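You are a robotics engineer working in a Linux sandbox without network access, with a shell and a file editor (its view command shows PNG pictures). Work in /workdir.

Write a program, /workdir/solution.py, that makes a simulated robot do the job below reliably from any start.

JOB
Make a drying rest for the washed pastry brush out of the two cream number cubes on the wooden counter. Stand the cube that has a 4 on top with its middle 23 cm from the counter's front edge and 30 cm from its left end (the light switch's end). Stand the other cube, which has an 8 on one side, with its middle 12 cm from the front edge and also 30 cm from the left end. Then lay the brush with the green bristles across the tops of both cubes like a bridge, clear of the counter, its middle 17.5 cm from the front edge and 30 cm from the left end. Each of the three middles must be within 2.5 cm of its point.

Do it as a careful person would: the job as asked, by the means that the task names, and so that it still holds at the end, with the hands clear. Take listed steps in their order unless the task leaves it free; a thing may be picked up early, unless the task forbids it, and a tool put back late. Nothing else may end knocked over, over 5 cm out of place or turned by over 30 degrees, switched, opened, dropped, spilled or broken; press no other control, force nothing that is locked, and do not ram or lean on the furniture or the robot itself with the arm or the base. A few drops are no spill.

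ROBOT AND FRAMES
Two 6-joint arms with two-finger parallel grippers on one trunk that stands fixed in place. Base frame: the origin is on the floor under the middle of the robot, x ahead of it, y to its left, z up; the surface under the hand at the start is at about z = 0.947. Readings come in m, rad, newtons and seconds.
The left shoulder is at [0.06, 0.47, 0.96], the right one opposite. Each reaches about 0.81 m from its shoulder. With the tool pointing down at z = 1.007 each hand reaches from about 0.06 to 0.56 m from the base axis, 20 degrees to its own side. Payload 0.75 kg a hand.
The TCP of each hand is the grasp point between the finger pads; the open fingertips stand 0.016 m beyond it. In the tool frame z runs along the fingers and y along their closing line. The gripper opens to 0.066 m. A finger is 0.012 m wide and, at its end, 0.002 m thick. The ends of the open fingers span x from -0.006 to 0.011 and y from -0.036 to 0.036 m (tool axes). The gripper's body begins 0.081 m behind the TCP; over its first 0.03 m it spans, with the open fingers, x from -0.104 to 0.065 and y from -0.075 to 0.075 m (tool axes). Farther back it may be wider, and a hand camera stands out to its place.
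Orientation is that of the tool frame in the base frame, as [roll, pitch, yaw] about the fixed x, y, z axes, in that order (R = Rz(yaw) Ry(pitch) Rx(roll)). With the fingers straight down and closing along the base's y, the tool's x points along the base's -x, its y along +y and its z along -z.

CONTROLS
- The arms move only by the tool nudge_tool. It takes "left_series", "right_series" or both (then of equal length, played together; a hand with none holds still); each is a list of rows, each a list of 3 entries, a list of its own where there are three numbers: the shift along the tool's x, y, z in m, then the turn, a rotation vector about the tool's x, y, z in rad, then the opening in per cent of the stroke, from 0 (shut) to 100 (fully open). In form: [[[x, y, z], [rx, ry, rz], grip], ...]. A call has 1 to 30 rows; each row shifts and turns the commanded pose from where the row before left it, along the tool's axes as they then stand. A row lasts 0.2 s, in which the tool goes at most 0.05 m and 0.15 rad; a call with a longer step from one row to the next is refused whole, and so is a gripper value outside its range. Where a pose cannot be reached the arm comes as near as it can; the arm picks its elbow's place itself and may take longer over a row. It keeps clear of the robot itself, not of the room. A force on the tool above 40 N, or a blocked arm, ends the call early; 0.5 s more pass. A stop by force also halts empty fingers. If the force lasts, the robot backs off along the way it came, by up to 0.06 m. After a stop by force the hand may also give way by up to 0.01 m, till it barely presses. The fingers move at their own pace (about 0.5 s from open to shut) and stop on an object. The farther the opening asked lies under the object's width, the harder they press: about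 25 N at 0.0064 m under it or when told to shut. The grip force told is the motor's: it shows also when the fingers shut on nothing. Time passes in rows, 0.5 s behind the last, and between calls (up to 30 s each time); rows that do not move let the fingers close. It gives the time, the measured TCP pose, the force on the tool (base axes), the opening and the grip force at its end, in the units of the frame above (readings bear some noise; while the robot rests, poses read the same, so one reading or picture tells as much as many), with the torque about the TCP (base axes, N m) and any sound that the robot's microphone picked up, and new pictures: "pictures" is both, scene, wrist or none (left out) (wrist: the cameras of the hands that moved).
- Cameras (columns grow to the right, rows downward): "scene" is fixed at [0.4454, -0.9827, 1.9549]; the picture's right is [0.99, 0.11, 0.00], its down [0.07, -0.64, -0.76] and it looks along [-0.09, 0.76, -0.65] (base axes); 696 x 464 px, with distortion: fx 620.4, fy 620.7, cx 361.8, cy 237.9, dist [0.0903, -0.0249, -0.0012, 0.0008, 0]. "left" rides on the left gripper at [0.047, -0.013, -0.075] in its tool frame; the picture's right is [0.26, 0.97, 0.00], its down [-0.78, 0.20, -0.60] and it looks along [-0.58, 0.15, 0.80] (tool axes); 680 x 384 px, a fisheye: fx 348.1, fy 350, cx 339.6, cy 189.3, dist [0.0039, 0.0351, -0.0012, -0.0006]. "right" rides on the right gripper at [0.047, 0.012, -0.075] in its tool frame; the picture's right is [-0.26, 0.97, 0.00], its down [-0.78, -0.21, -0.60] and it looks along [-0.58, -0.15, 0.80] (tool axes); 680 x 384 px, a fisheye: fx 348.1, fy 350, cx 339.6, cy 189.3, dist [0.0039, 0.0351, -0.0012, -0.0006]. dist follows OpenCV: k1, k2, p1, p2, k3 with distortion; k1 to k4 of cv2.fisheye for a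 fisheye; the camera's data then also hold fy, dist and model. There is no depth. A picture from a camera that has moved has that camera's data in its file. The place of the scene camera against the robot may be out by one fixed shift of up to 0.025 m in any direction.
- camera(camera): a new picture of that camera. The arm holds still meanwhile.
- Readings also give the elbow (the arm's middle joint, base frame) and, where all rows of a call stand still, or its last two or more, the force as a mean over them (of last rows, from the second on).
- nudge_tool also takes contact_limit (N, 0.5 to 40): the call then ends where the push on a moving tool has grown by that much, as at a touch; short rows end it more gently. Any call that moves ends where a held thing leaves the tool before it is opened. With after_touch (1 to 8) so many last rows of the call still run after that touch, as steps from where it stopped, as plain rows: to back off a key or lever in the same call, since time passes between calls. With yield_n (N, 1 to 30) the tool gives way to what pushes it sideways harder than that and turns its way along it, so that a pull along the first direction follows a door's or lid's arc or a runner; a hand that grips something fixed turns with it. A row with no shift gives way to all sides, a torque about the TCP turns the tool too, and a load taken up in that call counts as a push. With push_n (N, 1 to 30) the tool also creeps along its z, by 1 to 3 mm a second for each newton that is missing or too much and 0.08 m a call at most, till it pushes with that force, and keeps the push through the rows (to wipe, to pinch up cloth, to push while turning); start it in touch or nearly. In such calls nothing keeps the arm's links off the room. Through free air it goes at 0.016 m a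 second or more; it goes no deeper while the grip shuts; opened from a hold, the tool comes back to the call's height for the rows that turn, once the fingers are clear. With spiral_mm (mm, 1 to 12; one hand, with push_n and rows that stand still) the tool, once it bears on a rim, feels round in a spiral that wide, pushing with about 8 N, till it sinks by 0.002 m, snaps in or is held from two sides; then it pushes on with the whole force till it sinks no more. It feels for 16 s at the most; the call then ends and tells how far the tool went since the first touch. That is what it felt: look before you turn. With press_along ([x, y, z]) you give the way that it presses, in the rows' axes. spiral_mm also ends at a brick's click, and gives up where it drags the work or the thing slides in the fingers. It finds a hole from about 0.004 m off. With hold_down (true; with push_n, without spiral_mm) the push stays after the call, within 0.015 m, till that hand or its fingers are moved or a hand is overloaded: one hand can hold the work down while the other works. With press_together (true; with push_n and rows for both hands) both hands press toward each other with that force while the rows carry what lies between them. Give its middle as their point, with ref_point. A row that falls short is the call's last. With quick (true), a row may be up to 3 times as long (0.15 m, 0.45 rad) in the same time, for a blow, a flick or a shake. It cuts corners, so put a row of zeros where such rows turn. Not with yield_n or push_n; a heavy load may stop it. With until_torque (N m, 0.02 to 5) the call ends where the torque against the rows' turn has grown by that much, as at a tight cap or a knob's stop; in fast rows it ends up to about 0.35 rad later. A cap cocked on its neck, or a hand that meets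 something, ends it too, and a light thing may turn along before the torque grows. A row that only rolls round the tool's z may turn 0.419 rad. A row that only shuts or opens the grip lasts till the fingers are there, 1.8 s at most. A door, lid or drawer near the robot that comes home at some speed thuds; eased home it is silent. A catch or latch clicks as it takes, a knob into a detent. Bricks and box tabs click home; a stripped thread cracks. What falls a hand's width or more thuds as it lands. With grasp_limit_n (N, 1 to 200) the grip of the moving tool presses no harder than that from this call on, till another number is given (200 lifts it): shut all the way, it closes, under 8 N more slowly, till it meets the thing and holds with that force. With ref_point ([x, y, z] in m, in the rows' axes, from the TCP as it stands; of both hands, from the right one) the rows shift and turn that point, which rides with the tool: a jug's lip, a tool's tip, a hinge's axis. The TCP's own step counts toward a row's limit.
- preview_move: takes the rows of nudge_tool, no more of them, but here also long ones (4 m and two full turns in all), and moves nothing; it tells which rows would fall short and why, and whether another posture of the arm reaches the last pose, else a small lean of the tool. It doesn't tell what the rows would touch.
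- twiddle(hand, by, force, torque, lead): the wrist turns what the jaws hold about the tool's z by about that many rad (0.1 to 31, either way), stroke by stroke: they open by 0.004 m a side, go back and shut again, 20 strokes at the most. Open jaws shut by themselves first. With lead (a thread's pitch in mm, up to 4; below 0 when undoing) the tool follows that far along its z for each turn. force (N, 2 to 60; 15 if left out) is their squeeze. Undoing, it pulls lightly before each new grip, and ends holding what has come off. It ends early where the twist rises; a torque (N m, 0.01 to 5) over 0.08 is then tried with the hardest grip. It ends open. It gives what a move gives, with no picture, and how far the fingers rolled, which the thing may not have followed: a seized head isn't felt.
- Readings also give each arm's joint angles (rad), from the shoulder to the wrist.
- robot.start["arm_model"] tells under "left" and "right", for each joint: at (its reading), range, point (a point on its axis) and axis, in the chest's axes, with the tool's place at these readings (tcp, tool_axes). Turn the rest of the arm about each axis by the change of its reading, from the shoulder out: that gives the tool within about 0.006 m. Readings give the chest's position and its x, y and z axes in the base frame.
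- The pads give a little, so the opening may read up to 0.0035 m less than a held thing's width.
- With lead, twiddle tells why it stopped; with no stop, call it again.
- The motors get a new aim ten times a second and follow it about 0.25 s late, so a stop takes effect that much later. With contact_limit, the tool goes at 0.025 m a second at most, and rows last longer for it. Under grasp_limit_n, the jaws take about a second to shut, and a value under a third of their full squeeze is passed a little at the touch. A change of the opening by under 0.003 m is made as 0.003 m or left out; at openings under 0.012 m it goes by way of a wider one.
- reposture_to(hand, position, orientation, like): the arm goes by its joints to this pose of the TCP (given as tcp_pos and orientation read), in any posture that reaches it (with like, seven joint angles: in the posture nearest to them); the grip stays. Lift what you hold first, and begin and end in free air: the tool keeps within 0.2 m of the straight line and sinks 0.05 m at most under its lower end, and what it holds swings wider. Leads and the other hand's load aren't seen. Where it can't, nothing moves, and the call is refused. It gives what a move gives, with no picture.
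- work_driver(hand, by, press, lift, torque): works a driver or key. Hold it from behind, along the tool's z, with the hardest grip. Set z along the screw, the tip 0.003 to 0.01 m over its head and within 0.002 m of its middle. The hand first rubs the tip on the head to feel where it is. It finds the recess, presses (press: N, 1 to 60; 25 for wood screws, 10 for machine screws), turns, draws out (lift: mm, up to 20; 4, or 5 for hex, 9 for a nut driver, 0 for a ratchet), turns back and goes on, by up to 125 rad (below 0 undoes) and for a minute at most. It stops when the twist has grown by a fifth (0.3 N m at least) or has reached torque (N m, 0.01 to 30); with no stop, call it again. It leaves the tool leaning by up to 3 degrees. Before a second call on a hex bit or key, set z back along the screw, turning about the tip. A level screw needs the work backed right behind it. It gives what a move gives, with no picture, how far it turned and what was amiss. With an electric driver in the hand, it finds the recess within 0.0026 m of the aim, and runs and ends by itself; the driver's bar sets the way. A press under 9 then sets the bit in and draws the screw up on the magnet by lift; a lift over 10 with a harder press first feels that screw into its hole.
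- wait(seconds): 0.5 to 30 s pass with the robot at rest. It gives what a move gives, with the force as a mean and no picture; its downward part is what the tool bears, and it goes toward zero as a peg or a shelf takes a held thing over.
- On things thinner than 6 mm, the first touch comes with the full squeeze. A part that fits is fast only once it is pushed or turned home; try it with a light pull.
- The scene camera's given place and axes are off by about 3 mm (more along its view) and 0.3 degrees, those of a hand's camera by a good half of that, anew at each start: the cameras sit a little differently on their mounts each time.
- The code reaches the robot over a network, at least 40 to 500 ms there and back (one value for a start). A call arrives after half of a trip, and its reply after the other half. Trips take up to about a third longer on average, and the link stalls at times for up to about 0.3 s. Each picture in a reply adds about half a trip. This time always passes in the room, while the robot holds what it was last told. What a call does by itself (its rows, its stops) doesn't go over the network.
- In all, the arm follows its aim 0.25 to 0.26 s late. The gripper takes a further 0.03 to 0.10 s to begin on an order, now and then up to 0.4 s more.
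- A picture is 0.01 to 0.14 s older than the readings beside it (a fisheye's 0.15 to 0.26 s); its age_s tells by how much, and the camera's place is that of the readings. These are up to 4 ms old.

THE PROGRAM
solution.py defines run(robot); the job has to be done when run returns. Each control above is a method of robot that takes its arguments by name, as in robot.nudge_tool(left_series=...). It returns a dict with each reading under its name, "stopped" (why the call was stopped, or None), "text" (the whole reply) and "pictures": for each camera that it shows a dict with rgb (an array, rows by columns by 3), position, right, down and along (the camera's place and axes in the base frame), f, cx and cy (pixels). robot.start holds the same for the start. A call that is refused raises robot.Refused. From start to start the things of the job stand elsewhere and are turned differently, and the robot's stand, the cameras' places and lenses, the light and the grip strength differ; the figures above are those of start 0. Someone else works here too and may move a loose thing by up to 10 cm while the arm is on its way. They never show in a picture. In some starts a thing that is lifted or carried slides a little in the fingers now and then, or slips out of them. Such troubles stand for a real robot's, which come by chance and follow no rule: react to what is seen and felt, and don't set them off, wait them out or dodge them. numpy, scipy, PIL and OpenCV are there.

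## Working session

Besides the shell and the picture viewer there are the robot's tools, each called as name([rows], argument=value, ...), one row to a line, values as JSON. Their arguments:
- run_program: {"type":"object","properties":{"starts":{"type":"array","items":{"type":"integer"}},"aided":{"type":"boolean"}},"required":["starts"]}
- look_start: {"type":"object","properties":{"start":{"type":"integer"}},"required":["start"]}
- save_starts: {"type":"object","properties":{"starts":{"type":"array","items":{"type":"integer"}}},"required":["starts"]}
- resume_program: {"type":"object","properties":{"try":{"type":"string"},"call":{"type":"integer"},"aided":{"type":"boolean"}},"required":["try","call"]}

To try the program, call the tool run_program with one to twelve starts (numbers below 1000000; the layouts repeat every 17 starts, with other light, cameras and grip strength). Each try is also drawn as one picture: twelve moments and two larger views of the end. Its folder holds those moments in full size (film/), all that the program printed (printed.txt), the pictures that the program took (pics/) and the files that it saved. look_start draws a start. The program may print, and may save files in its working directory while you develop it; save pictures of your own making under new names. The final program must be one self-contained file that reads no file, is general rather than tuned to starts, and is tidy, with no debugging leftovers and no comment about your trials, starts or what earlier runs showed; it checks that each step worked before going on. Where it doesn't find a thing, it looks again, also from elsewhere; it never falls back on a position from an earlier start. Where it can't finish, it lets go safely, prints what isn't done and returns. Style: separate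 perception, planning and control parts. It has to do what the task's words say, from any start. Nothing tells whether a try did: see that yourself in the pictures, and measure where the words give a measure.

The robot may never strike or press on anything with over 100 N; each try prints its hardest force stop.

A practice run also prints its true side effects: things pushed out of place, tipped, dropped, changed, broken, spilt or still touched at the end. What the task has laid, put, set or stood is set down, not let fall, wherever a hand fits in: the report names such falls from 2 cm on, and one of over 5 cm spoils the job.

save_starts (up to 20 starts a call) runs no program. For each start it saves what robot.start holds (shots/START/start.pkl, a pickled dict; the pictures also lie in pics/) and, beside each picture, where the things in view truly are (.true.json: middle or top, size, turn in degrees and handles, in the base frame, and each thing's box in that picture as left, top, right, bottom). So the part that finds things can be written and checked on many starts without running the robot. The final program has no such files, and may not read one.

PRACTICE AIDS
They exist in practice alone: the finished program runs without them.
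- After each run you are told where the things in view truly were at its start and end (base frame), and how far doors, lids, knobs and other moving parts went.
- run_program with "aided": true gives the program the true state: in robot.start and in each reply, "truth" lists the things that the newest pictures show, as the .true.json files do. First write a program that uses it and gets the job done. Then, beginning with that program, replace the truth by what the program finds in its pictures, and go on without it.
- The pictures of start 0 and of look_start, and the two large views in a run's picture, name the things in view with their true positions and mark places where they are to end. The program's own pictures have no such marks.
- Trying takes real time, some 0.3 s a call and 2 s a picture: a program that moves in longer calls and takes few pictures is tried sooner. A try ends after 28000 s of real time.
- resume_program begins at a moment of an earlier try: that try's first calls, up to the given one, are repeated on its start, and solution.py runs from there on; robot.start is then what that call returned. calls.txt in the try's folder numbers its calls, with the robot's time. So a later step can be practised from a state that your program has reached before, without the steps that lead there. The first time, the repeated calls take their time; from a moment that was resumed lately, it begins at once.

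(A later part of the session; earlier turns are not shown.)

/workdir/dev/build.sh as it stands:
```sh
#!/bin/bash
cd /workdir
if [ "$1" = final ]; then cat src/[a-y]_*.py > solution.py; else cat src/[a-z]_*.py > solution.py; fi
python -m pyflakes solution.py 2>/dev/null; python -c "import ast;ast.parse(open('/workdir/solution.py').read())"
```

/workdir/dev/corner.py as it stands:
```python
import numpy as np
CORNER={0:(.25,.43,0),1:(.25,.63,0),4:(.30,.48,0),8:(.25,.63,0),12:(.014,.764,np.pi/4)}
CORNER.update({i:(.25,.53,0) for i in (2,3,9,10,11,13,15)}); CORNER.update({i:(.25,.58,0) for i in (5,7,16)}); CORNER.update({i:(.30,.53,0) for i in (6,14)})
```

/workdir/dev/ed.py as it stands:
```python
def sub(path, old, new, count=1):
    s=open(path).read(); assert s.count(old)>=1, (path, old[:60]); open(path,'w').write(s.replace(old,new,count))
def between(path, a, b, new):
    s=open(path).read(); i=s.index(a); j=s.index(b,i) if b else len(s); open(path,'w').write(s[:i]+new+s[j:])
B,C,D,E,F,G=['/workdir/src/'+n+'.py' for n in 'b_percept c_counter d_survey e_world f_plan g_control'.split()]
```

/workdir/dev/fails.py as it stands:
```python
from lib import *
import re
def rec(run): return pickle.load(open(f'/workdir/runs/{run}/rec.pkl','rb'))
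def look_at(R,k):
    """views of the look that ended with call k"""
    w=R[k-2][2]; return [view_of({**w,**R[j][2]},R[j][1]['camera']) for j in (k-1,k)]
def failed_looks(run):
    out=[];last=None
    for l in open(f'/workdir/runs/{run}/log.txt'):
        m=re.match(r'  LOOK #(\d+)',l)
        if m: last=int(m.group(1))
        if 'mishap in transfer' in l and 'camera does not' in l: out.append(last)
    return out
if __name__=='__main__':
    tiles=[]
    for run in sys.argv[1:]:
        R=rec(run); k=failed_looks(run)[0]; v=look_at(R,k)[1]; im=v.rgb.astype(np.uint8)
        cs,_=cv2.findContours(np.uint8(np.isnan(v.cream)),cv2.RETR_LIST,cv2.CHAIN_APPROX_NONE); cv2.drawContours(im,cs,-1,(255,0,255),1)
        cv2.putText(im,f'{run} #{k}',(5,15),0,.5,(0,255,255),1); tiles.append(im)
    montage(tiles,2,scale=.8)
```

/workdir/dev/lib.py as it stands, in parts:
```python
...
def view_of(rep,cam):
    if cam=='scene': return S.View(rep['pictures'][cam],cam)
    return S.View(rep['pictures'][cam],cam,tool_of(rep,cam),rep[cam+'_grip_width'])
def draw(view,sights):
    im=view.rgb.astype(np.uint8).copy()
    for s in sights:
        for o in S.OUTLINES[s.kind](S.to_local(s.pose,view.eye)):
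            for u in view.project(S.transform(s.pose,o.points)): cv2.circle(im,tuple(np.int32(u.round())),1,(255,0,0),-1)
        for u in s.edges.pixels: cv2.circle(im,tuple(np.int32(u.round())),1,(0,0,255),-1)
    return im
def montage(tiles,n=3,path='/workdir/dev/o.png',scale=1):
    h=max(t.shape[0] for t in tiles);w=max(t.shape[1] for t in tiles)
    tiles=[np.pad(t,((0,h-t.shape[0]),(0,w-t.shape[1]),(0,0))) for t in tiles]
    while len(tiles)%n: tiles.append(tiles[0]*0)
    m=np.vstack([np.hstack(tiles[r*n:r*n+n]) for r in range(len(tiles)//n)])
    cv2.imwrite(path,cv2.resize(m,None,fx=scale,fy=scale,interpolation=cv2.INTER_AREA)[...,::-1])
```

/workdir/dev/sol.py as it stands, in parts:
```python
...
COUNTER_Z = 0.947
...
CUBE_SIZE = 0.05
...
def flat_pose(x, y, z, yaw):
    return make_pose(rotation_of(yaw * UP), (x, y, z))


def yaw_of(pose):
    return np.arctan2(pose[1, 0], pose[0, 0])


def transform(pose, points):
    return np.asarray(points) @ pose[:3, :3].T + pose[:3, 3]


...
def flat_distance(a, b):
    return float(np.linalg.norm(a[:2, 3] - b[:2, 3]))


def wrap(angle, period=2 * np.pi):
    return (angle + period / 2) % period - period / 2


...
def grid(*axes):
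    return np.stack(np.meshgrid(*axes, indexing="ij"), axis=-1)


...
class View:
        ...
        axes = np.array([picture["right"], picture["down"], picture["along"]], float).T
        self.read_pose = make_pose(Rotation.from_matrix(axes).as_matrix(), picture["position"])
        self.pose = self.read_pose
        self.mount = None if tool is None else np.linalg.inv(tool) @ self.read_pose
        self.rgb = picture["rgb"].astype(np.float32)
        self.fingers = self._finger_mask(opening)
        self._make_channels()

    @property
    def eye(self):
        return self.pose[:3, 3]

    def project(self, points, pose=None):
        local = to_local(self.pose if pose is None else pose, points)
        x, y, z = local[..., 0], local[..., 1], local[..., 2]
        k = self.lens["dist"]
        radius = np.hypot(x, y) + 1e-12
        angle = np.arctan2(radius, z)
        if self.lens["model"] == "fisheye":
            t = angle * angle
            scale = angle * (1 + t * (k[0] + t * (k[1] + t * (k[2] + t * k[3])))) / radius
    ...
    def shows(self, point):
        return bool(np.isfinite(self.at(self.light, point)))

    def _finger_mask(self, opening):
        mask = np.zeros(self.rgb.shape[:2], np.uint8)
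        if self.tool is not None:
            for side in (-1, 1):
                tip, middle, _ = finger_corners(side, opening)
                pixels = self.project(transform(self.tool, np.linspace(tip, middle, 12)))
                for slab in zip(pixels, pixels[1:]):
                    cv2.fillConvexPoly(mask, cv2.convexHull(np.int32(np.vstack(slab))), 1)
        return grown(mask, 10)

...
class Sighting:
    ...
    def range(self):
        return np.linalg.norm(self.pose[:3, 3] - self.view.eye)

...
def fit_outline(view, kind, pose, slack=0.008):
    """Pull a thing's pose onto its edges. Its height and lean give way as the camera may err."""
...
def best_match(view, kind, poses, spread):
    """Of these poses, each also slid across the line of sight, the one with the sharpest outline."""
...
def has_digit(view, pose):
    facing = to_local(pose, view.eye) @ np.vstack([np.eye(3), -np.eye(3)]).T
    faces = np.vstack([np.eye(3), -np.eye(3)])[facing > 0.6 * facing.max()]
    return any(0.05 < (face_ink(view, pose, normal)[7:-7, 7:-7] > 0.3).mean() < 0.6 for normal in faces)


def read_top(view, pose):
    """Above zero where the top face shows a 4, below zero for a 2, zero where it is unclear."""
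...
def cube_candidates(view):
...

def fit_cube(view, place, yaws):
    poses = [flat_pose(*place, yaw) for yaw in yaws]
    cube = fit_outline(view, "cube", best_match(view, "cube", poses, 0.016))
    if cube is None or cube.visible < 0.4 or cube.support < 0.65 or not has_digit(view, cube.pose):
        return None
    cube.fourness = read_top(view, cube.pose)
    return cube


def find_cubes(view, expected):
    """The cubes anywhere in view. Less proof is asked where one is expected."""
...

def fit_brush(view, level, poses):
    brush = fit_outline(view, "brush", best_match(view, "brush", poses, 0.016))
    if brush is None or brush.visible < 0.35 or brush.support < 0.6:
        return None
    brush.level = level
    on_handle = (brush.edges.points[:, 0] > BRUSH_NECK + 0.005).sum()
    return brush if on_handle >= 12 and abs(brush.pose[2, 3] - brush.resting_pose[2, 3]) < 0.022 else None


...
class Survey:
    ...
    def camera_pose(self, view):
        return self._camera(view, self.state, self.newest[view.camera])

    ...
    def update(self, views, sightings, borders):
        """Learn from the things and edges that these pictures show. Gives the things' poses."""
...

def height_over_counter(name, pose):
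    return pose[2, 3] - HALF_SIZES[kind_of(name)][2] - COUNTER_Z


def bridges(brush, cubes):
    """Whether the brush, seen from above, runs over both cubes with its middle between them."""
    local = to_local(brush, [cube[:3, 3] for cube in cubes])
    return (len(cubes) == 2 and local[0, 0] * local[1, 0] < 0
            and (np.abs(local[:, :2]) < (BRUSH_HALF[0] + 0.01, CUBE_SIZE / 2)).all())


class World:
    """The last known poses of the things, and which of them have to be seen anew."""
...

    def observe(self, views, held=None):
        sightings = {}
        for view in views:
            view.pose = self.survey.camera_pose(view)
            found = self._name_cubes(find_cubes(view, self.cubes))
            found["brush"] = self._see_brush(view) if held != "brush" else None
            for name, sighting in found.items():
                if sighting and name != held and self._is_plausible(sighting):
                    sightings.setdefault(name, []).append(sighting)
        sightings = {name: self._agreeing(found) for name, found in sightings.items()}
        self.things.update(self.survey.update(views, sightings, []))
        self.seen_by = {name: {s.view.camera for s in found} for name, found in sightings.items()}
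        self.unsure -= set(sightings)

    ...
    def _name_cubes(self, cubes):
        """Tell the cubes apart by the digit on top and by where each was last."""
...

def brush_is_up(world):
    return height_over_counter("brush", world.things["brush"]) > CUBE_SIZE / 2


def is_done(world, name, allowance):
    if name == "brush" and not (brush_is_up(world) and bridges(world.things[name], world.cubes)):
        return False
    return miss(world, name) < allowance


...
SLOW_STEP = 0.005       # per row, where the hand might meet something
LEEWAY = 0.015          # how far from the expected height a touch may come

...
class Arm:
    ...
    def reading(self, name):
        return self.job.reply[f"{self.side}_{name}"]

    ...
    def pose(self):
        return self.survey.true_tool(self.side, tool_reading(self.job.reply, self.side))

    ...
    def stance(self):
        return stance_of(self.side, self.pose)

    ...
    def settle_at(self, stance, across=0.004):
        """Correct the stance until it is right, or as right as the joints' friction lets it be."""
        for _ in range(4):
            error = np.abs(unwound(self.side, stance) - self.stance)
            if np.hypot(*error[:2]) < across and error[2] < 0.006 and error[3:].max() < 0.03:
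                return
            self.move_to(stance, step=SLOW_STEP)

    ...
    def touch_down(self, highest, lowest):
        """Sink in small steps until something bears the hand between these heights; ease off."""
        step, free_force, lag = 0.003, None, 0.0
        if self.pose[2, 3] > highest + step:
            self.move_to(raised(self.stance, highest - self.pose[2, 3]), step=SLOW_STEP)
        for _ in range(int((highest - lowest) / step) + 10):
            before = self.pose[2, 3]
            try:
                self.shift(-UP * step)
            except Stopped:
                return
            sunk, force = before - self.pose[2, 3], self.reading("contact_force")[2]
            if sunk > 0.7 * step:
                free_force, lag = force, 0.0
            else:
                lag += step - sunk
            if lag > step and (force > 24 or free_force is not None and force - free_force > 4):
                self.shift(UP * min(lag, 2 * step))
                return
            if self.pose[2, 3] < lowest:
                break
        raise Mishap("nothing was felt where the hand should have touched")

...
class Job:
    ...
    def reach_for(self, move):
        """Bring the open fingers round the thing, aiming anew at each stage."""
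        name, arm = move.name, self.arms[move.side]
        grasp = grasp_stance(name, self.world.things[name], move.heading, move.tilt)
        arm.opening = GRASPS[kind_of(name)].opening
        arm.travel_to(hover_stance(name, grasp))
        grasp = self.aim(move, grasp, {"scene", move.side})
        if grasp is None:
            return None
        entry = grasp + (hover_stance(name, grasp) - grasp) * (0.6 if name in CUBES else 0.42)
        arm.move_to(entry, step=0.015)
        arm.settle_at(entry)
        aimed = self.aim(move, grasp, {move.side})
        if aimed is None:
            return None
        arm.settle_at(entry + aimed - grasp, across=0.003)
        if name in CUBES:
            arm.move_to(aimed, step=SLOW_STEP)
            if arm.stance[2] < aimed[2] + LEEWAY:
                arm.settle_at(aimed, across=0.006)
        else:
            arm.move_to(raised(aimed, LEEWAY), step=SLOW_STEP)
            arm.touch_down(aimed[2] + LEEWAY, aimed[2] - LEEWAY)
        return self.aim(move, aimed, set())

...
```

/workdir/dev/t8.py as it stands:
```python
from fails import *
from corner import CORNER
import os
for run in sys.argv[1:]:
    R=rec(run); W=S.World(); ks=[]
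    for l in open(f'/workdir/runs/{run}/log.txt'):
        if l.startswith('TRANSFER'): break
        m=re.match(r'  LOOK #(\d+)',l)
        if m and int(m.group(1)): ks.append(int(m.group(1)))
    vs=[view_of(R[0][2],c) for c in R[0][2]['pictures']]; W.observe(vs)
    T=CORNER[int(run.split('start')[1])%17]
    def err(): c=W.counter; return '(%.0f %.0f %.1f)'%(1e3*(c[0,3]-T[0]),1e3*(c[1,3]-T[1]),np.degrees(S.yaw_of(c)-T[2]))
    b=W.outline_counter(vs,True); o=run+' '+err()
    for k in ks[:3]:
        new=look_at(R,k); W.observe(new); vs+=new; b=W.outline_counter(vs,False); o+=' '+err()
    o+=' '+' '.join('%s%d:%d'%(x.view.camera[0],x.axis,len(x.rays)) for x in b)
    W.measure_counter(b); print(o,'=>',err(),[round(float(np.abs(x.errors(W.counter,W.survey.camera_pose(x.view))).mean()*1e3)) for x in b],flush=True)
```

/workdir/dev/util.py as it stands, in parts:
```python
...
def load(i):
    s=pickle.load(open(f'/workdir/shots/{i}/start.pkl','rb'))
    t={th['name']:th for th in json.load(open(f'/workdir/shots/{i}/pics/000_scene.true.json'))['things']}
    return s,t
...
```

run_program(starts=[34,35,36,37,38,43,44,46,47,48], aided=true)

```text
start 34: the program ran to its end; ended at 295 s after 182 calls; force stops 0; side effects: none; picture: runs/009_start34/film.png
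truly, at the start (base frame, m): left date cube middle [0.499, 0.268, 0.972], turned -129.0 degrees; fridge counter top [0.52, -0.4, 0.947], turned -180.0 degrees; right date cube middle [0.483, -0.214, 0.972], turned 141.0 degrees; pastry brush middle [0.417, -0.102, 0.953], turned 180.0 degrees
truly, at the end (base frame, m): left date cube middle [0.483, 0.133, 0.972], turned -90.0 degrees; fridge counter top [0.52, -0.4, 0.947], turned -180.0 degrees; right date cube middle [0.367, 0.133, 0.972], turned 149.0 degrees; pastry brush middle [0.425, 0.136, 1.003], turned 180.0 degrees
truly, parts that move: kitty tin lid turns from 0 (shut) to 80 (open) degrees: -0 at the start, -0 to -0 on the way, -0 at the end; left freezer door turns from 0 (shut) to 102 (open) degrees: 0 at the start, 0 to 0 on the way, 0 at the end

start 35: the program ran to its end; ended at 213 s after 148 calls; force stops 0; side effects: none; picture: runs/009_start35/film.png
truly, at the start (base frame, m): left date cube middle [0.442, 0.489, 0.972], turned 167.0 degrees; fridge counter top [0.52, -0.2, 0.947], turned -180.0 degrees; right date cube middle [0.423, -0.011, 0.972], turned 2.0 degrees; pastry brush middle [0.36, 0.187, 0.953], turned 180.0 degrees
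truly, at the end (base frame, m): left date cube middle [0.484, 0.33, 0.972], turned -180.0 degrees; right date cube middle [0.369, 0.334, 0.972], turned 90.0 degrees; pastry brush middle [0.427, 0.335, 1.003], turned 179.0 degrees
truly, parts that move: kitty tin lid turns from 0 (shut) to 80 (open) degrees: -0 at the start, -0 to -0 on the way, -0 at the end

start 36: the program ran to its end; ended at 245 s after 185 calls; force stops 0; side effects: none; picture: runs/009_start36/film.png
truly, at the start (base frame, m): left date cube middle [0.514, 0.382, 0.972], turned -170.0 degrees; fridge counter top [0.52, -0.3, 0.947], turned -180.0 degrees; right date cube middle [0.495, -0.045, 0.972], turned -170.0 degrees; pastry brush middle [0.46, 0.068, 0.953], turned 180.0 degrees
truly, at the end (base frame, m): left date cube middle [0.483, 0.232, 0.972], turned 179.0 degrees; fridge counter top [0.52, -0.3, 0.947], turned -180.0 degrees; right date cube middle [0.378, 0.23, 0.972], turned -90.0 degrees; pastry brush middle [0.42, 0.236, 1.003], turned -178.0 degrees
truly, parts that move: left freezer door turns from 0 (shut) to 102 (open) degrees: 0 at the start, 0 to 0 on the way, 0 at the end; kitty tin lid turns from 0 (shut) to 80 (open) degrees: -0 at the start, -0 to -0 on the way, -0 at the end; middle freezer door turns from 0 (shut) to 102 (open) degrees: 0 at the start, 0 to 0 on the way, 0 at the end

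start 37: the program ran to its end; ended at 230 s after 196 calls; force stops 0; side effects: none; picture: runs/009_start37/film.png
truly, at the start (base frame, m): left date cube middle [0.541, 0.373, 0.972], turned -94.0 degrees; right date cube middle [0.496, -0.06, 0.972], turned 59.0 degrees; pastry brush middle [0.422, 0.066, 0.953], turned 180.0 degrees
truly, at the end (base frame, m): left date cube middle [0.479, 0.224, 0.972], turned -92.0 degrees; right date cube middle [0.367, 0.23, 0.972], turned 89.0 degrees; pastry brush middle [0.419, 0.231, 1.003], turned 176.0 degrees
truly, parts that move: left freezer door turns from 0 (shut) to 102 (open) degrees: 0 at the start, 0 to 0 on the way, 0 at the end; kitty tin lid turns from 0 (shut) to 80 (open) degrees: -0 at the start, -0 to -0 on the way, -0 at the end

start 38: the program ran to its end; ended at 304 s after 259 calls; force stops 0; side effects: none; picture: runs/009_start38/film.png
truly, at the start (base frame, m): left date cube middle [0.627, 0.328, 0.972], turned -144.0 degrees; fridge counter top [0.57, -0.35, 0.947], turned -180.0 degrees; right date cube middle [0.575, 0.009, 0.972], turned -115.0 degrees; pastry brush middle [0.519, 0.117, 0.953], turned 180.0 degrees
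truly, at the end (base frame, m): left date cube middle [0.535, 0.18, 0.972], turned -91.0 degrees; fridge counter top [0.57, -0.35, 0.947], turned -180.0 degrees; right date cube middle [0.427, 0.184, 0.972], turned -92.0 degrees; pastry brush middle [0.479, 0.18, 1.003], turned -180.0 degrees
truly, parts that move: kitty tin lid turns from 0 (shut) to 80 (open) degrees: -0 at the start, -0 to -0 on the way, -0 at the end; left freezer door turns from 0 (shut) to 102 (open) degrees: 0 at the start, 0 to 0 on the way, 0 at the end
Looking again: the fingers did not get round the cube with the 4 on top.

start 43: the program ran to its end; ended at 146 s after 137 calls; force stops 0; side effects: none; picture: runs/009_start43/film.png
truly, at the start (base frame, m): left date cube middle [0.524, 0.353, 0.972], turned -148.0 degrees; fridge counter top [0.52, -0.3, 0.947], turned -180.0 degrees; right date cube middle [0.49, -0.006, 0.972], turned -6.0 degrees; pastry brush middle [0.444, 0.108, 0.953], turned 180.0 degrees
truly, at the end (base frame, m): left date cube middle [0.483, 0.235, 0.972], turned -90.0 degrees; fridge counter top [0.52, -0.3, 0.947], turned -180.0 degrees; right date cube middle [0.371, 0.234, 0.972], turned -1.0 degrees; pastry brush middle [0.421, 0.236, 1.003], turned 180.0 degrees
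truly, parts that move: kitty tin lid turns from 0 (shut) to 80 (open) degrees: -0 at the start, -0 to -0 on the way, -0 at the end; left freezer door turns from 0 (shut) to 102 (open) degrees: 0 at the start, 0 to 0 on the way, 0 at the end

start 44: the program ran to its end; ended at 185 s after 162 calls; force stops 0; side effects: none; picture: runs/009_start44/film.png
truly, at the start (base frame, m): left date cube middle [0.519, 0.382, 0.972], turned -97.0 degrees; right date cube middle [0.495, -0.026, 0.972], turned 69.0 degrees; pastry brush middle [0.407, 0.079, 0.953], turned 180.0 degrees
truly, at the end (base frame, m): left date cube middle [0.481, 0.227, 0.972], turned -90.0 degrees; right date cube middle [0.371, 0.232, 0.972], turned 89.0 degrees; pastry brush middle [0.424, 0.234, 1.003], turned 175.0 degrees
truly, parts that move: kitty tin lid turns from 0 (shut) to 80 (open) degrees: -0 at the start, -0 to -0 on the way, -0 at the end; left freezer door turns from 0 (shut) to 102 (open) degrees: 0 at the start, 0 to 0 on the way, 0 at the end
Looking again: the fingers did not get round the cube with the 8 on a side.

start 46: the program ran to its end; ended at 200 s after 164 calls; force stops 0; side effects: none; picture: runs/009_start46/film.png
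truly, at the start (base frame, m): left date cube middle [0.292, 0.825, 0.972], turned 140.0 degrees; fridge counter top [0.792, 0.368, 0.947], turned -135.0 degrees; right date cube middle [0.6, 0.462, 0.972], turned -111.0 degrees; pastry brush middle [0.455, 0.474, 0.953], turned -135.0 degrees
truly, at the end (base frame, m): left date cube middle [0.389, 0.72, 0.972], turned 135.0 degrees; fridge counter top [0.792, 0.368, 0.947], turned -135.0 degrees; right date cube middle [0.308, 0.642, 0.972], turned -45.0 degrees; pastry brush middle [0.344, 0.681, 1.003], turned -135.0 degrees
truly, parts that move: left freezer door turns from 0 (shut) to 102 (open) degrees: 0 at the start, 0 to 0 on the way, 0 at the end; kitty tin lid turns from 0 (shut) to 80 (open) degrees: -0 at the start, -0 to -0 on the way, -0 at the end; middle freezer door turns from 0 (shut) to 102 (open) degrees: 0 at the start, 0 to 0 on the way, 0 at the end
Looking again: the brush is not seen where it was.

start 47: the program ran to its end; ended at 172 s after 153 calls; force stops 0; side effects: none; picture: runs/009_start47/film.png
truly, at the start (base frame, m): left date cube middle [0.474, 0.345, 0.972], turned 7.0 degrees; fridge counter top [0.52, -0.3, 0.947], turned -180.0 degrees; right date cube middle [0.41, -0.032, 0.972], turned 58.0 degrees; pastry brush middle [0.401, 0.063, 0.953], turned 180.0 degrees
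truly, at the end (base frame, m): left date cube middle [0.474, 0.236, 0.972], turned -1.0 degrees; fridge counter top [0.52, -0.3, 0.947], turned -180.0 degrees; right date cube middle [0.362, 0.24, 0.972], turned 88.0 degrees; pastry brush middle [0.414, 0.24, 1.003], turned 178.0 degrees

start 48: the program ran to its end; ended at 173 s after 151 calls; force stops 0; side effects: none; picture: runs/009_start48/film.png
truly, at the start (base frame, m): left date cube middle [0.538, 0.346, 0.972], turned 154.0 degrees; right date cube middle [0.497, -0.034, 0.972], turned -48.0 degrees; pastry brush middle [0.402, 0.15, 0.953], turned 180.0 degrees
truly, at the end (base frame, m): left date cube middle [0.528, 0.226, 0.972], turned -179.0 degrees; right date cube middle [0.419, 0.233, 0.972], turned -1.0 degrees; pastry brush middle [0.47, 0.234, 1.003], turned 177.0 degrees
truly, parts that move: left freezer door turns from 0 (shut) to 102 (open) degrees: 0 at the start, 0 to 0 on the way, 0 at the end; kitty tin lid turns from 0 (shut) to 80 (open) degrees: -0 at the start, -0 to -0 on the way, -0 at the end
```

```bash
cd /workdir && grep -B9 "mishap in take" runs/009_start38/log.txt | cut -c1-150; echo; grep -B9 "mishap in take" runs/009_start44/log.txt | cut -c1-150; echo; grep -B10 -A12 "mishap in transfer" runs/009_start46/log.txt | cut -c1-150; echo; grep -E "LOOK|TRANSFER" runs/009_start47/log.txt | cut -c1-140
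```

```text
    #68 t88 l n4 d53 read [ 601.5  376.3 1033.8] h-54 t40 F[-22.8, -0.2, -5.1] w65.4 
  LOOK #71 e:s (276,474) e[9 8 0] f:ls (327,154) e[10  9  0] b:s (135,114) e[11  8 -1] | corner 312 493 -0.5 []
    #72 t92 l n3 d3 read [ 606.8  377.4 1034.2] h-52 t40 F[9.3, 2.0, 4.8] w65.4 
    #73 t93 l n1 d4 read [ 605.2  376.9 1030.2] h-51 t39 F[14.4, 1.7, 3.3] w65.4 
    #74 t94 l n2 d7 read [ 605.   376.  1029.7] h-51 t39 F[23.8, 0.9, 4.2] w65.4 
    #75 t95 l n2 d7 read [ 603.3  375.9 1035.8] h-51 t40 F[25.4, 0.7, 4.8] w65.4 
    #76 t98 l n14 d68 read [ 625.6  334.5 1007.5] h-52 t40 F[-21.6, 2.9, -3.2] w65.4 
  LOOK #79 e:s (277,474) e[10 10  0] f:ls (327,153) e[11 11  0] b:s (135,113) e[12 10 -1] | corner 312 494 -0.5 []
TAKE 
!! mishap in take the fingers did not get round the cube with the 4 on top

  LOOK #53 e:ls (246,561) e[-1 -2  0] b:s (157,457) e[-1 -3 -1] | corner 250 533 -0.1 []
    #54 t67 l n5 d66 read [ 426.6   -7.3 1034.5] h-16 t37 F[-6.2, 8.6, 0.3] w66.0 
  LOOK #57 e:ls (246,561) e[-1 -1  0] b:s (158,456) e[ 0 -1 -1] | corner 251 535 -0.2 []
    #58 t70 l n2 d4 read [ 430.5   -6.5 1021.8] h-18 t36 F[7.9, -14.9, 5.2] w66.0 
    #59 t72 l n3 d11 read [ 429.5   -5.6 1021.8] h-18 t36 F[13.0, -22.4, 3.2] w66.0 
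    #60 t73 l n3 d11 read [ 428.3   -2.  1032. ] h-18 t37 F[6.8, -11.1, -1.5] w66.0 
    #61 t77 l n17 d83 read [ 489.5  -24.8 1006. ] h-19 t43 F[-15.4, 20.7, -4.0] w66.0 
  LOOK #64 e:ls (246,560) e[1 0 0] b:s (159,455) e[ 1  0 -1] | corner 251 535 -0.1 []
TAKE 
!! mishap in take the fingers did not get round the cube with the 8 on a side

  LOOK #139 f:s (234,329) e[ 23 -17   0] e:ls (121,303) e[6 0 0] b:s (175,300) e[6 1 0] | corner 15 771 44.9 []
TRANSFER brush left t0 h45>45 goal=False end [0.276 0.778 0.952]
    #140 t174 l n9 d169 read [ 293.   627.8 1111.6] h44 t-1 F[-9.6, -7.2, -9.2] w52.4 
  LOOK #143 f:s (233,329) e[ 23 -18   0] e:s (120,302) e[5 0 0] b:s (167,221) e[-55  52 -50] | corner 15 771 44.9 []
TRANSFER brush left t0 h44>45 goal=False end [0.276 0.778 0.952]
    #144 t179 l n4 d96 read [ 238.3  686.7 1056.7] h45 t-1 F[8.7, 10.4, 7.4] w52.4 
  LOOK #147 e:s (120,302) e[5 0 0] b:s (167,221) e[-55  52 -50] | corner 15 771 44.9 []
    #148 t183 l n5 d63 read [ 263.3  710.  1011.6] h45 t1 F[0.1, 2.0, 7.9] w52.4 
    #149 t184 l n2 d8 read [ 264.9  710.3 1002.5] h45 t-1 F[-1.0, 0.1, 5.0] w52.4 
  LOOK #152 e:s (120,301) e[5 1 0] b:s (167,221) e[-55  52 -50] | corner 15 771 44.9 []
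!! mishap in transfer the brush is not seen where it was
WITHDRAW 
    #153 t188 l n1 d0 read [ 264.8  709.8 1001.5] h45 t-1 F[0.7, 3.1, 1.8] w66.1 
    #154 t191 l n8 d118 read [ 215.3  660.7 1087.2] h45 t-3 F[0.6, -0.5, -9.5] w66.1 
  LOOK #157 e:s (120,302) e[5 0 0] b:l (177,301) e[9 1 0] f:l (240,305) e[11  4  0] | corner 15 771 44.9 []
FINAL_CHECK 
  LOOK #160 e:s (121,303) e[6 0 0] b:ls (176,300) e[7 2 0] f:l (237,304) e[8 3 0] | corner 15 771 44.9 []
    #161 t198 l n9 d215 read [ 290.7  469.6 1152.8] h1 t-1 F[-10.3, 0.1, -13.1] w66.1 
  LOOK #164 e:ls (121,303) e[6 0 0] b:s (175,300) e[7 1 0] | corner 15 771 44.9 []

  LOOK #0 f:ls (476,-350) e[2 5 0] e:s (411,25) e[1 7 0] b:s (405,-69) e[ 4  6 -1] | corner 0 0 0.0 []
  LOOK #4 f:s (226,186) e[2 5 0] e:s (161,561) e[1 7 0] b:s (155,468) e[ 4  6 -1] | corner 250 537 0.0 []
  LOOK #8 f:s (221,184) e[2 5 0] e:s (156,559) e[1 7 0] b:s (150,465) e[ 4  6 -1] | corner 255 534 0.0 []
  LOOK #12 f:ls (222,190) e[3 2 0] e:s (157,566) e[2 4 0] b:ls (152,472) e[ 6  2 -1] | corner 255 537 0.0 []
TRANSFER four left t14 h7>-0 goal=True end [0.474 0.235 0.972]
  LOOK #16 f:ls (230,190) e[0 0 0] e:s (167,565) e[0 3 0] b:s (161,471) e[ 3  2 -1] | corner 245 537 -0.3 []
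  LOOK #20 e:s (168,566) e[0 2 0] f:ls (230,191) e[ 1 -1  0] b:s (161,472) e[ 3  1 -1] | corner 246 537 -0.4 []
  LOOK #24 e:s (167,565) e[-1  3  0] b:s (161,470) e[ 2  2 -1] f:l (232,193) e[ 2 -3  0] | corner 246 537 -0.4 []
  LOOK #33 e:s (168,565) e[0 3 0] b:s (161,470) e[ 2  2 -1] | corner 246 537 -0.4 ['four']
  LOOK #48 f:ls (232,301) e[ 3 -2  0] e:s (167,564) e[-1  3  0] b:s (160,470) e[ 2  2 -1] | corner 246 537 -0.4 []
TRANSFER eight left t34 h-33>-0 goal=True end [0.364 0.236 0.972]
  LOOK #53 f:s (230,299) e[-2 -3  0] e:ls (168,567) e[-3 -2  0] b:s (162,472) e[ 0 -2 -1] | corner 243 534 -0.4 []
  LOOK #57 f:s (230,299) e[-3 -3  0] e:ls (169,569) e[-4 -4  0] b:ls (162,473) e[-1 -3 -1] | corner 244 535 -0.7 []
  LOOK #61 f:s (230,298) e[-3 -2  0] e:l (169,571) e[-4 -7  0] | corner 244 535 -0.7 []
  LOOK #69 f:s (228,302) e[-4 -5  0] b:ls (159,476) e[-3 -5 -1] | corner 244 535 -0.5 ['eight']
  LOOK #88 f:ls (230,301) e[-3 -5  0] e:ls (120,299) e[ 0 -6  0] b:ls (163,473) e[ 1 -4 -1] | corner 244 534 -0.7 []
TRANSFER brush left t23 h0>-2 goal=True end [0.415 0.232 1.002]
  LOOK #92 f:s (230,299) e[-2 -3  0] e:ls (121,298) e[ 1 -5  0] b:ls (163,472) e[ 1 -3 -1] | corner 245 534 -0.8 []
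  LOOK #96 f:s (230,299) e[-3 -4  0] b:s (123,512) e[ 0 -4 -1] | corner 245 534 -0.8 []
TRANSFER brush left t23 h-1>-1 goal=True end [0.416 0.233 1.002]
  LOOK #102 f:s (230,299) e[-2 -4  0] e:ls (119,294) e[-1 -1  0] b:ls (124,512) e[ 1 -4 -1] | corner 245 534 -0.8 []
  LOOK #107 f:s (230,299) e[-2 -5  0] e:s (118,298) e[-2 -6  0] b:ls (124,513) e[ 1 -5 -1] | corner 245 534 -0.8 []
  LOOK #118 f:s (230,300) e[-2 -5  0] e:s (118,299) e[-2 -7  0] b:ls (123,513) e[ 0 -6 -1] | corner 246 534 -0.9 []
  LOOK #127 f:s (230,299) e[-3 -4  0] e:s (119,298) e[-1 -6  0] | corner 245 534 -0.9 ['brush']
  LOOK #146 f:ls (232,298) e[-2 -3  0] e:ls (119,298) e[-2 -5  0] b:ls (173,295) e[ 0 -4  0] | corner 246 534 -0.9 []
  LOOK #149 f:ls (233,298) e[ 0 -3  0] e:ls (119,298) e[-2 -5  0] b:ls (173,295) e[ 0 -3  0] | corner 246 535 -0.9 []
  LOOK #153 f:s (233,294) e[-2  0  0] e:ls (119,293) e[-4 -1  0] b:s (173,292) e[-2 -1  0] | corner 244 534 -1.0 []
```

```bash
cd /workdir && grep -h -A8 "fridge counter" shots/0/pics/000_scene.true.json | tr -d ' \n' | cut -c1-300; echo; python - <<'E'
import json;print([t for t in json.load(open('/workdir/shots/0/pics/000_scene.true.json')) if 'counter' in t['name']])
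E
cat > dev/snap.py <<'E'
from fails import *
import os
TRUE={"four":"left date cube","eight":"right date cube","brush":"pastry brush"}
def snaps(run):
    R=rec(run); truth={}; upto=0
    for c in pickle.load(open(f'/workdir/runs/{run}/snap.pkl','rb')):
        k=c['k']
        for j in range(upto,k+1):
            for t in R[j][2].get('truth') or []: truth[t['name']]=t
        upto=k
        c['T']={n:S.flat_pose(*truth[v]['centre'],np.radians(truth[v]['yaw']+180)) for n,v in TRUE.items() if v in truth}
        def make(c=c,k=k):
            import copy
            W=S.World(); W.survey.__dict__.update(copy.deepcopy(c['survey'])); W.things=dict(c['things']); W.counter_is_measured=c['measured']
            vs=look_at(R,k) if k else [view_of(R[0][2],x) for x in R[0][2]['pictures']]
            for v in vs: v.pose=W.survey.camera_pose(v)
            return W,vs
        yield c,make
def snap(run,k): return next((c,m) for c,m in snaps(run) if c['k']==k)
def crop(im,v,p,r=70,z=3):
    u=np.int32(v.project(p)); im=np.pad(im,((r,r),(r,r),(0,0))); u=np.clip(u,0,np.array(im.shape[1::-1])-2*r)
    return cv2.resize(im[u[1]:u[1]+2*r,u[0]:u[0]+2*r],None,fx=z,fy=z,interpolation=cv2.INTER_CUBIC)
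E
cat > dev/t13.py <<'E'
from snap import *
tiles=[]
c,m=snap('009_start46',139); W,vs=m(); v=vs[0]
cs=S.find_cubes(v,W.cubes); print([(s.pose[:2,3].round(3),round(s.visible,2),round(s.support,2),len(s.edges.points)) for s in cs],[p[:2,3].round(3) for p in W.cubes])
s=S.fit_outline(v,'cube',W.things['four'],.004); print(s.pose[:2,3],s.visible,s.support,len(s.edges.points),S.has_digit(v,s.pose))
tiles+=[crop(v.rgb.astype(np.uint8),v,c['T']['four'][:3,3],48,8),crop(draw(v,cs),v,c['T']['four'][:3,3],48,8)[:384*2],draw(vs[1],S.find_cubes(vs[1],W.cubes))]
tiles=[cv2.resize(t,(384,384)) if t.shape[0]>400 else t for t in tiles]; tiles=[np.hstack(tiles[:2])[:,44:-44],tiles[2]]
for r in ('009_start47','009_start48'): tiles.append(snap(r,12)[1]()[1][1].rgb.astype(np.uint8))
montage(tiles,2)
E
rm -f dev/o.png; python dev/t13.py; python dev/t8.py 009_start{47,48,46,38}
```

```text
{"time_s":0.0,"things":[{"name":"leftdatecube","centre":[0.499,0.268,0.972],"size":[0.05,0.05,0.05],"yaw":-129.0,"tilt":0,"foot_top_z":[0.947,0.997],"box":[421,207,449,238]},{"name":"fridgecounter","top":[0.52,-0.4,0.947],"size":[0.5,1.6],"yaw":-180.0},{"name":"rightdatecube","centre":[0.483,-0.214,

[(array([0.412, 0.703]), np.float64(1.0), np.float64(0.76), 41), (array([0.313, 0.642]), np.float64(0.61), np.float64(0.91), 30)] [array([0.395, 0.721]), array([0.313, 0.642])]
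[0.39421832 0.72093892] 1.0 0.7407407407407407 40 True
009_start47 (-0 7 0.0) (5 4 0.0) (5 7 0.0) (5 4 0.0) l0:12 l1:15 l1:17 l0:20 l0:33 l1:35 s1:43 s0:62 => (-5 6 -0.2) [2, 2, 7, 16, 4, 1, 2, 5]
009_start48 (-10 -3 0.0) (-0 0 0.0) (-0 3 0.0) (5 -1 0.0) l1:16 l0:23 l0:29 l1:38 s1:40 => (2 4 -0.5) [3, 1, 1, 1, 1]
009_start46 (6 7 -1.0) (5 8 -1.0) (3 10 -1.0) (2 11 -1.0) l1:17 l0:17 l0:34 l1:38 s1:20 s0:65 => (1 4 -0.4) [1, 1, 1, 1, 2, 2]
009_start38 (-20 -12 0.0) (-21 -18 2.0) (-0 -5 0.0) (-5 1 0.0) l1:17 l0:22 l1:28 l0:31 l1:37 s1:50 s0:62 => (-2 4 -0.2) [1, 1, 5, 1, 1, 2, 1]Traceback (most recent call last):
  File "<stdin>", line 1, in <module>
TypeError: string indices must be integers, not 'str'
```

View /workdir/dev/o.png

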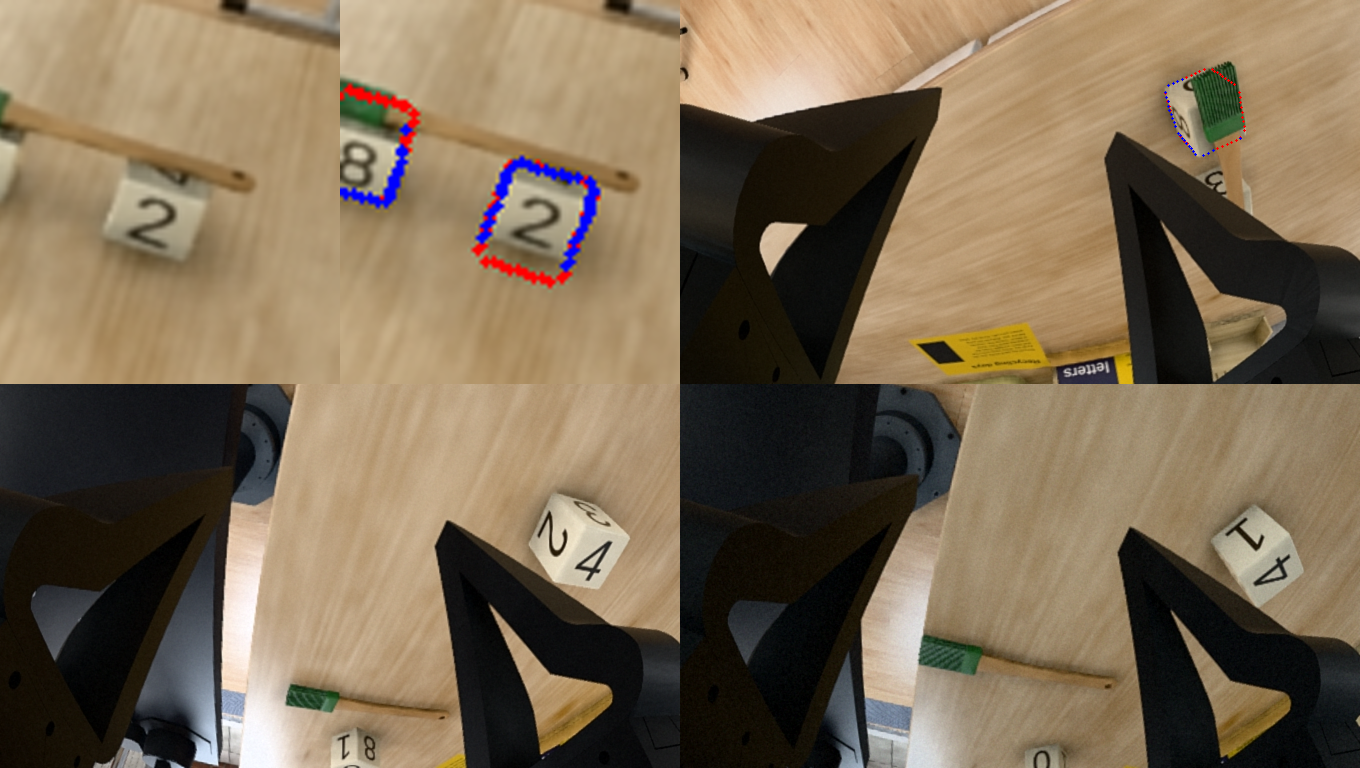

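View /workdir/runs/009_start47/film.png

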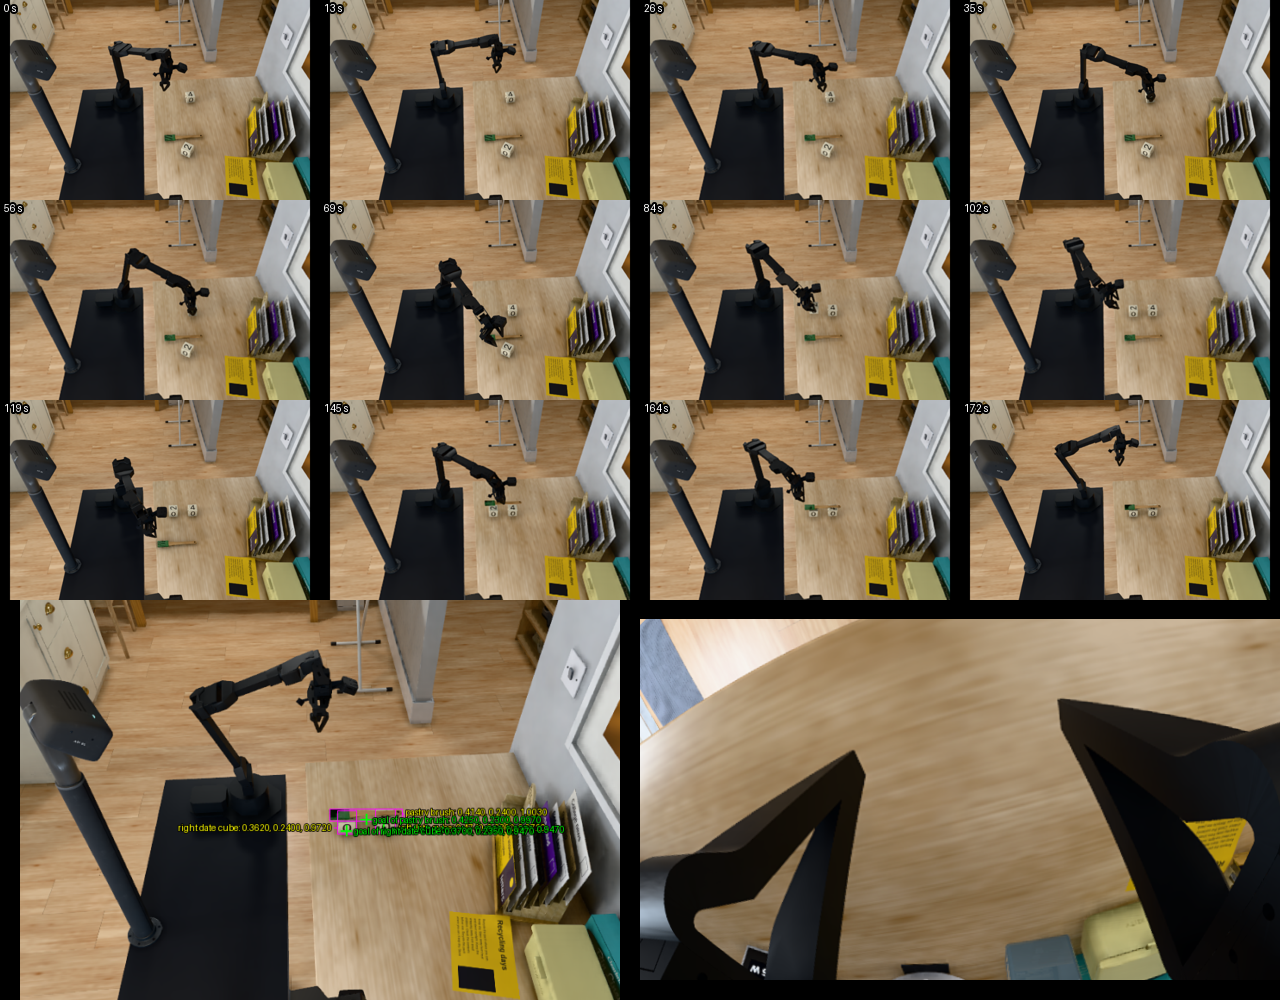

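```bash
cd /workdir && python - <<'E'
import sys; sys.path.insert(0,'dev')
from ed import *
sub(B,'''    def _finger_mask(self, opening):''','''    def ignore_brush(self, pose):
        """Keep the cubes' fits from taking the rim of a brush that lies on them for their own."""
        corners = grid([-0.05, 0.108], [-0.014, 0.014], [-0.006, 0.006]).reshape(-1, 3)
        if self.shows(pose[:3, 3]):
            hull = cv2.convexHull(np.int32(self.project(transform(pose, corners)).round()))
            self.cream[cv2.fillConvexPoly(np.zeros(self.cream.shape, np.uint8), hull, 1) > 0] = np.nan

    def _finger_mask(self, opening):''')
between(B,'def fit_cube(','def fit_brush(','''def fit_cube(view, pose, slack=0.008):
    cube = fit_outline(view, "cube", pose, slack)
    if cube is None or cube.visible < 0.4 or cube.support < 0.7 or not has_digit(view, cube.pose):
        return None
    cube.fourness = read_top(view, cube.pose)
    return cube


def seek_cube(view, place, yaws):
    return fit_cube(view, best_match(view, "cube", [flat_pose(*place, yaw) for yaw in yaws], 0.016))


def find_cubes(view, expected):
    """The cubes anywhere in view. Less proof is asked where one is expected."""
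    def merit(cube):
        unmoved = any(flat_distance(cube.pose, pose) < 0.008 for pose in expected)
        return len(cube.edges.points) * (1.25 if unmoved else 1.0)

    found = []
    for place in cube_candidates(view):
        cube = seek_cube(view, place, np.arange(9) * np.pi / 18)
        if cube and min(cube.support, cube.visible) > (0.7 if cube.fourness else 0.88):
            found.append(cube)
    for pose in expected:
        if view.shows(pose[:3, 3]):
            nearby = seek_cube(view, pose[:3, 3], yaw_of(pose) + np.radians([-8, 0, 8]))
            found += [fit_cube(view, pose, 0.004), nearby if nearby and nearby.support > 0.75 else None]
    found = sorted(filter(None, found), key=merit, reverse=True)
    return [cube for i, cube in enumerate(found)
            if all(flat_distance(cube.pose, other.pose) > 0.045 for other in found[:i])]


''')
sub(E,'''            found = self._name_cubes(''','''            if self.brush_is_up and held != "brush":
                view.ignore_brush(self.things["brush"])
            found = self._name_cubes(''')
sub(E,'''    def observe(self''','''    @property
    def brush_is_up(self):
        return "brush" in self.things and self.things["brush"][2, 3] > COUNTER_Z + CUBE_SIZE / 2

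    def observe(self''')
between(E,'def height_over_counter','def bridges','')
between(F,'def brush_is_up','def is_done','')
s=open(F).read().replace('brush_is_up(world)','world.brush_is_up'); open(F,'w').write(s)
sub(G,'''            if arm.stance[2] < aimed[2] + LEEWAY:
                arm.settle_at(aimed, across=0.006)
''','''            arm.settle_at(aimed, across=0.006)
''')
sub(G,'''            if np.hypot(*error[:2]) < across and error[2] < 0.006 and error[3:].max() < 0.03:
                return
''','''            is_there = np.hypot(*error[:2]) < across and error[2] < 0.006 and error[3:].max() < 0.03
            if is_there or self.reading("contact_force")[2] > SURELY_BORNE:
                return
''')
sub(G,'force > 24 or','force > SURELY_BORNE or')
sub(G,'''LEEWAY = 0.015 ''','''SURELY_BORNE = 24       # newtons upward: more than the joints' friction feigns
LEEWAY = 0.015 ''')
E
cat > dev/t14.py <<'E'
"""replay every look from its snapshot; list large errors, by phase"""
from snap import *
errs=[]
for run in sys.argv[2:]:
    for c,m in snaps(run):
        if not c['measured']: continue
        up=c['things']['brush'][2,3]>.97
        if sys.argv[1]=='up' and not up: continue
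        W,vs=m(); W.observe(vs,c['held']); o=''
        for n,cams in W.seen_by.items():
            d=W.things[n][:3,3]-c['T'][n][:3,3]; e=np.linalg.norm(d)*1e3; errs.append(e); y=np.degrees(S.wrap(S.yaw_of(W.things[n])-S.yaw_of(c['T'][n]),np.pi/2))
            if e>12 or abs(y)>8: o+=' %s:%s %s y%.0f'%(n,''.join(x[0] for x in cams),(d*1e3).round(),y)
        miss=[n for n in S.GOALS if n not in W.seen_by and n!=c['held']]
        if o or (up and miss and not c['held']): print(run,c['k'],c['held'],o,'missing',miss,flush=True)
print(len(errs),np.percentile(errs,[50,90,99]).round(1))
E
(python dev/t14.py up 009_start{34,35,36,37,38} & python dev/t14.py up 009_start{43,44,46,47,48}; wait) 2>&1 | tail -40
```

```text
009_start43 130 None  missing ['eight']
009_start43 133 None  missing ['eight']
009_start44 162 None  four:s [-3.  2.  0.] y13 missing []
009_start36 178 None  missing ['eight']
009_start36 181 None  missing ['eight']
009_start36 185 None  missing ['four', 'brush']
009_start37 170 brush  eight:s [2. 1. 0.] y9 missing []
009_start46 143 None  brush:s [-55.  52. -50.] y-1 missing []
009_start37 189 None  eight:s [2. 2. 0.] y8 missing []
009_start37 192 None  eight:s [-1. -3.  0.] y25 missing []
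009_start37 196 None  four:s [3. 2. 0.] y9 missing []
009_start38 236 brush  four:s [12. 10.  0.] y-1 eight:s [12.  8.  0.] y2 missing []
009_start47 146 None  eight:s [ 0. -6.  0.] y-8 missing []
009_start38 252 None  four:sl [12.  8.  0.] y0 eight:s [11.  8.  0.] y3 brush:sl [12.  8. -0.] y0 missing []
009_start38 255 None  four:sl [11.  9.  0.] y0 eight:s [11.  8.  0.] y2 brush:sl [11.  9. -0.] y0 missing []
009_start38 259 None  four:s [13. 10.  0.] y-1 eight:s [12.  9.  0.] y2 brush:s [13. 10. -0.] y-1 missing []
50 [ 4.4 14.5 15.9]
009_start48 126 brush  four:sl [3. 1. 0.] y12 missing []
60 [ 4.6  6.4 41.5]
```

```bash
cd /workdir && dev/build.sh
```

```text
(no output)
```

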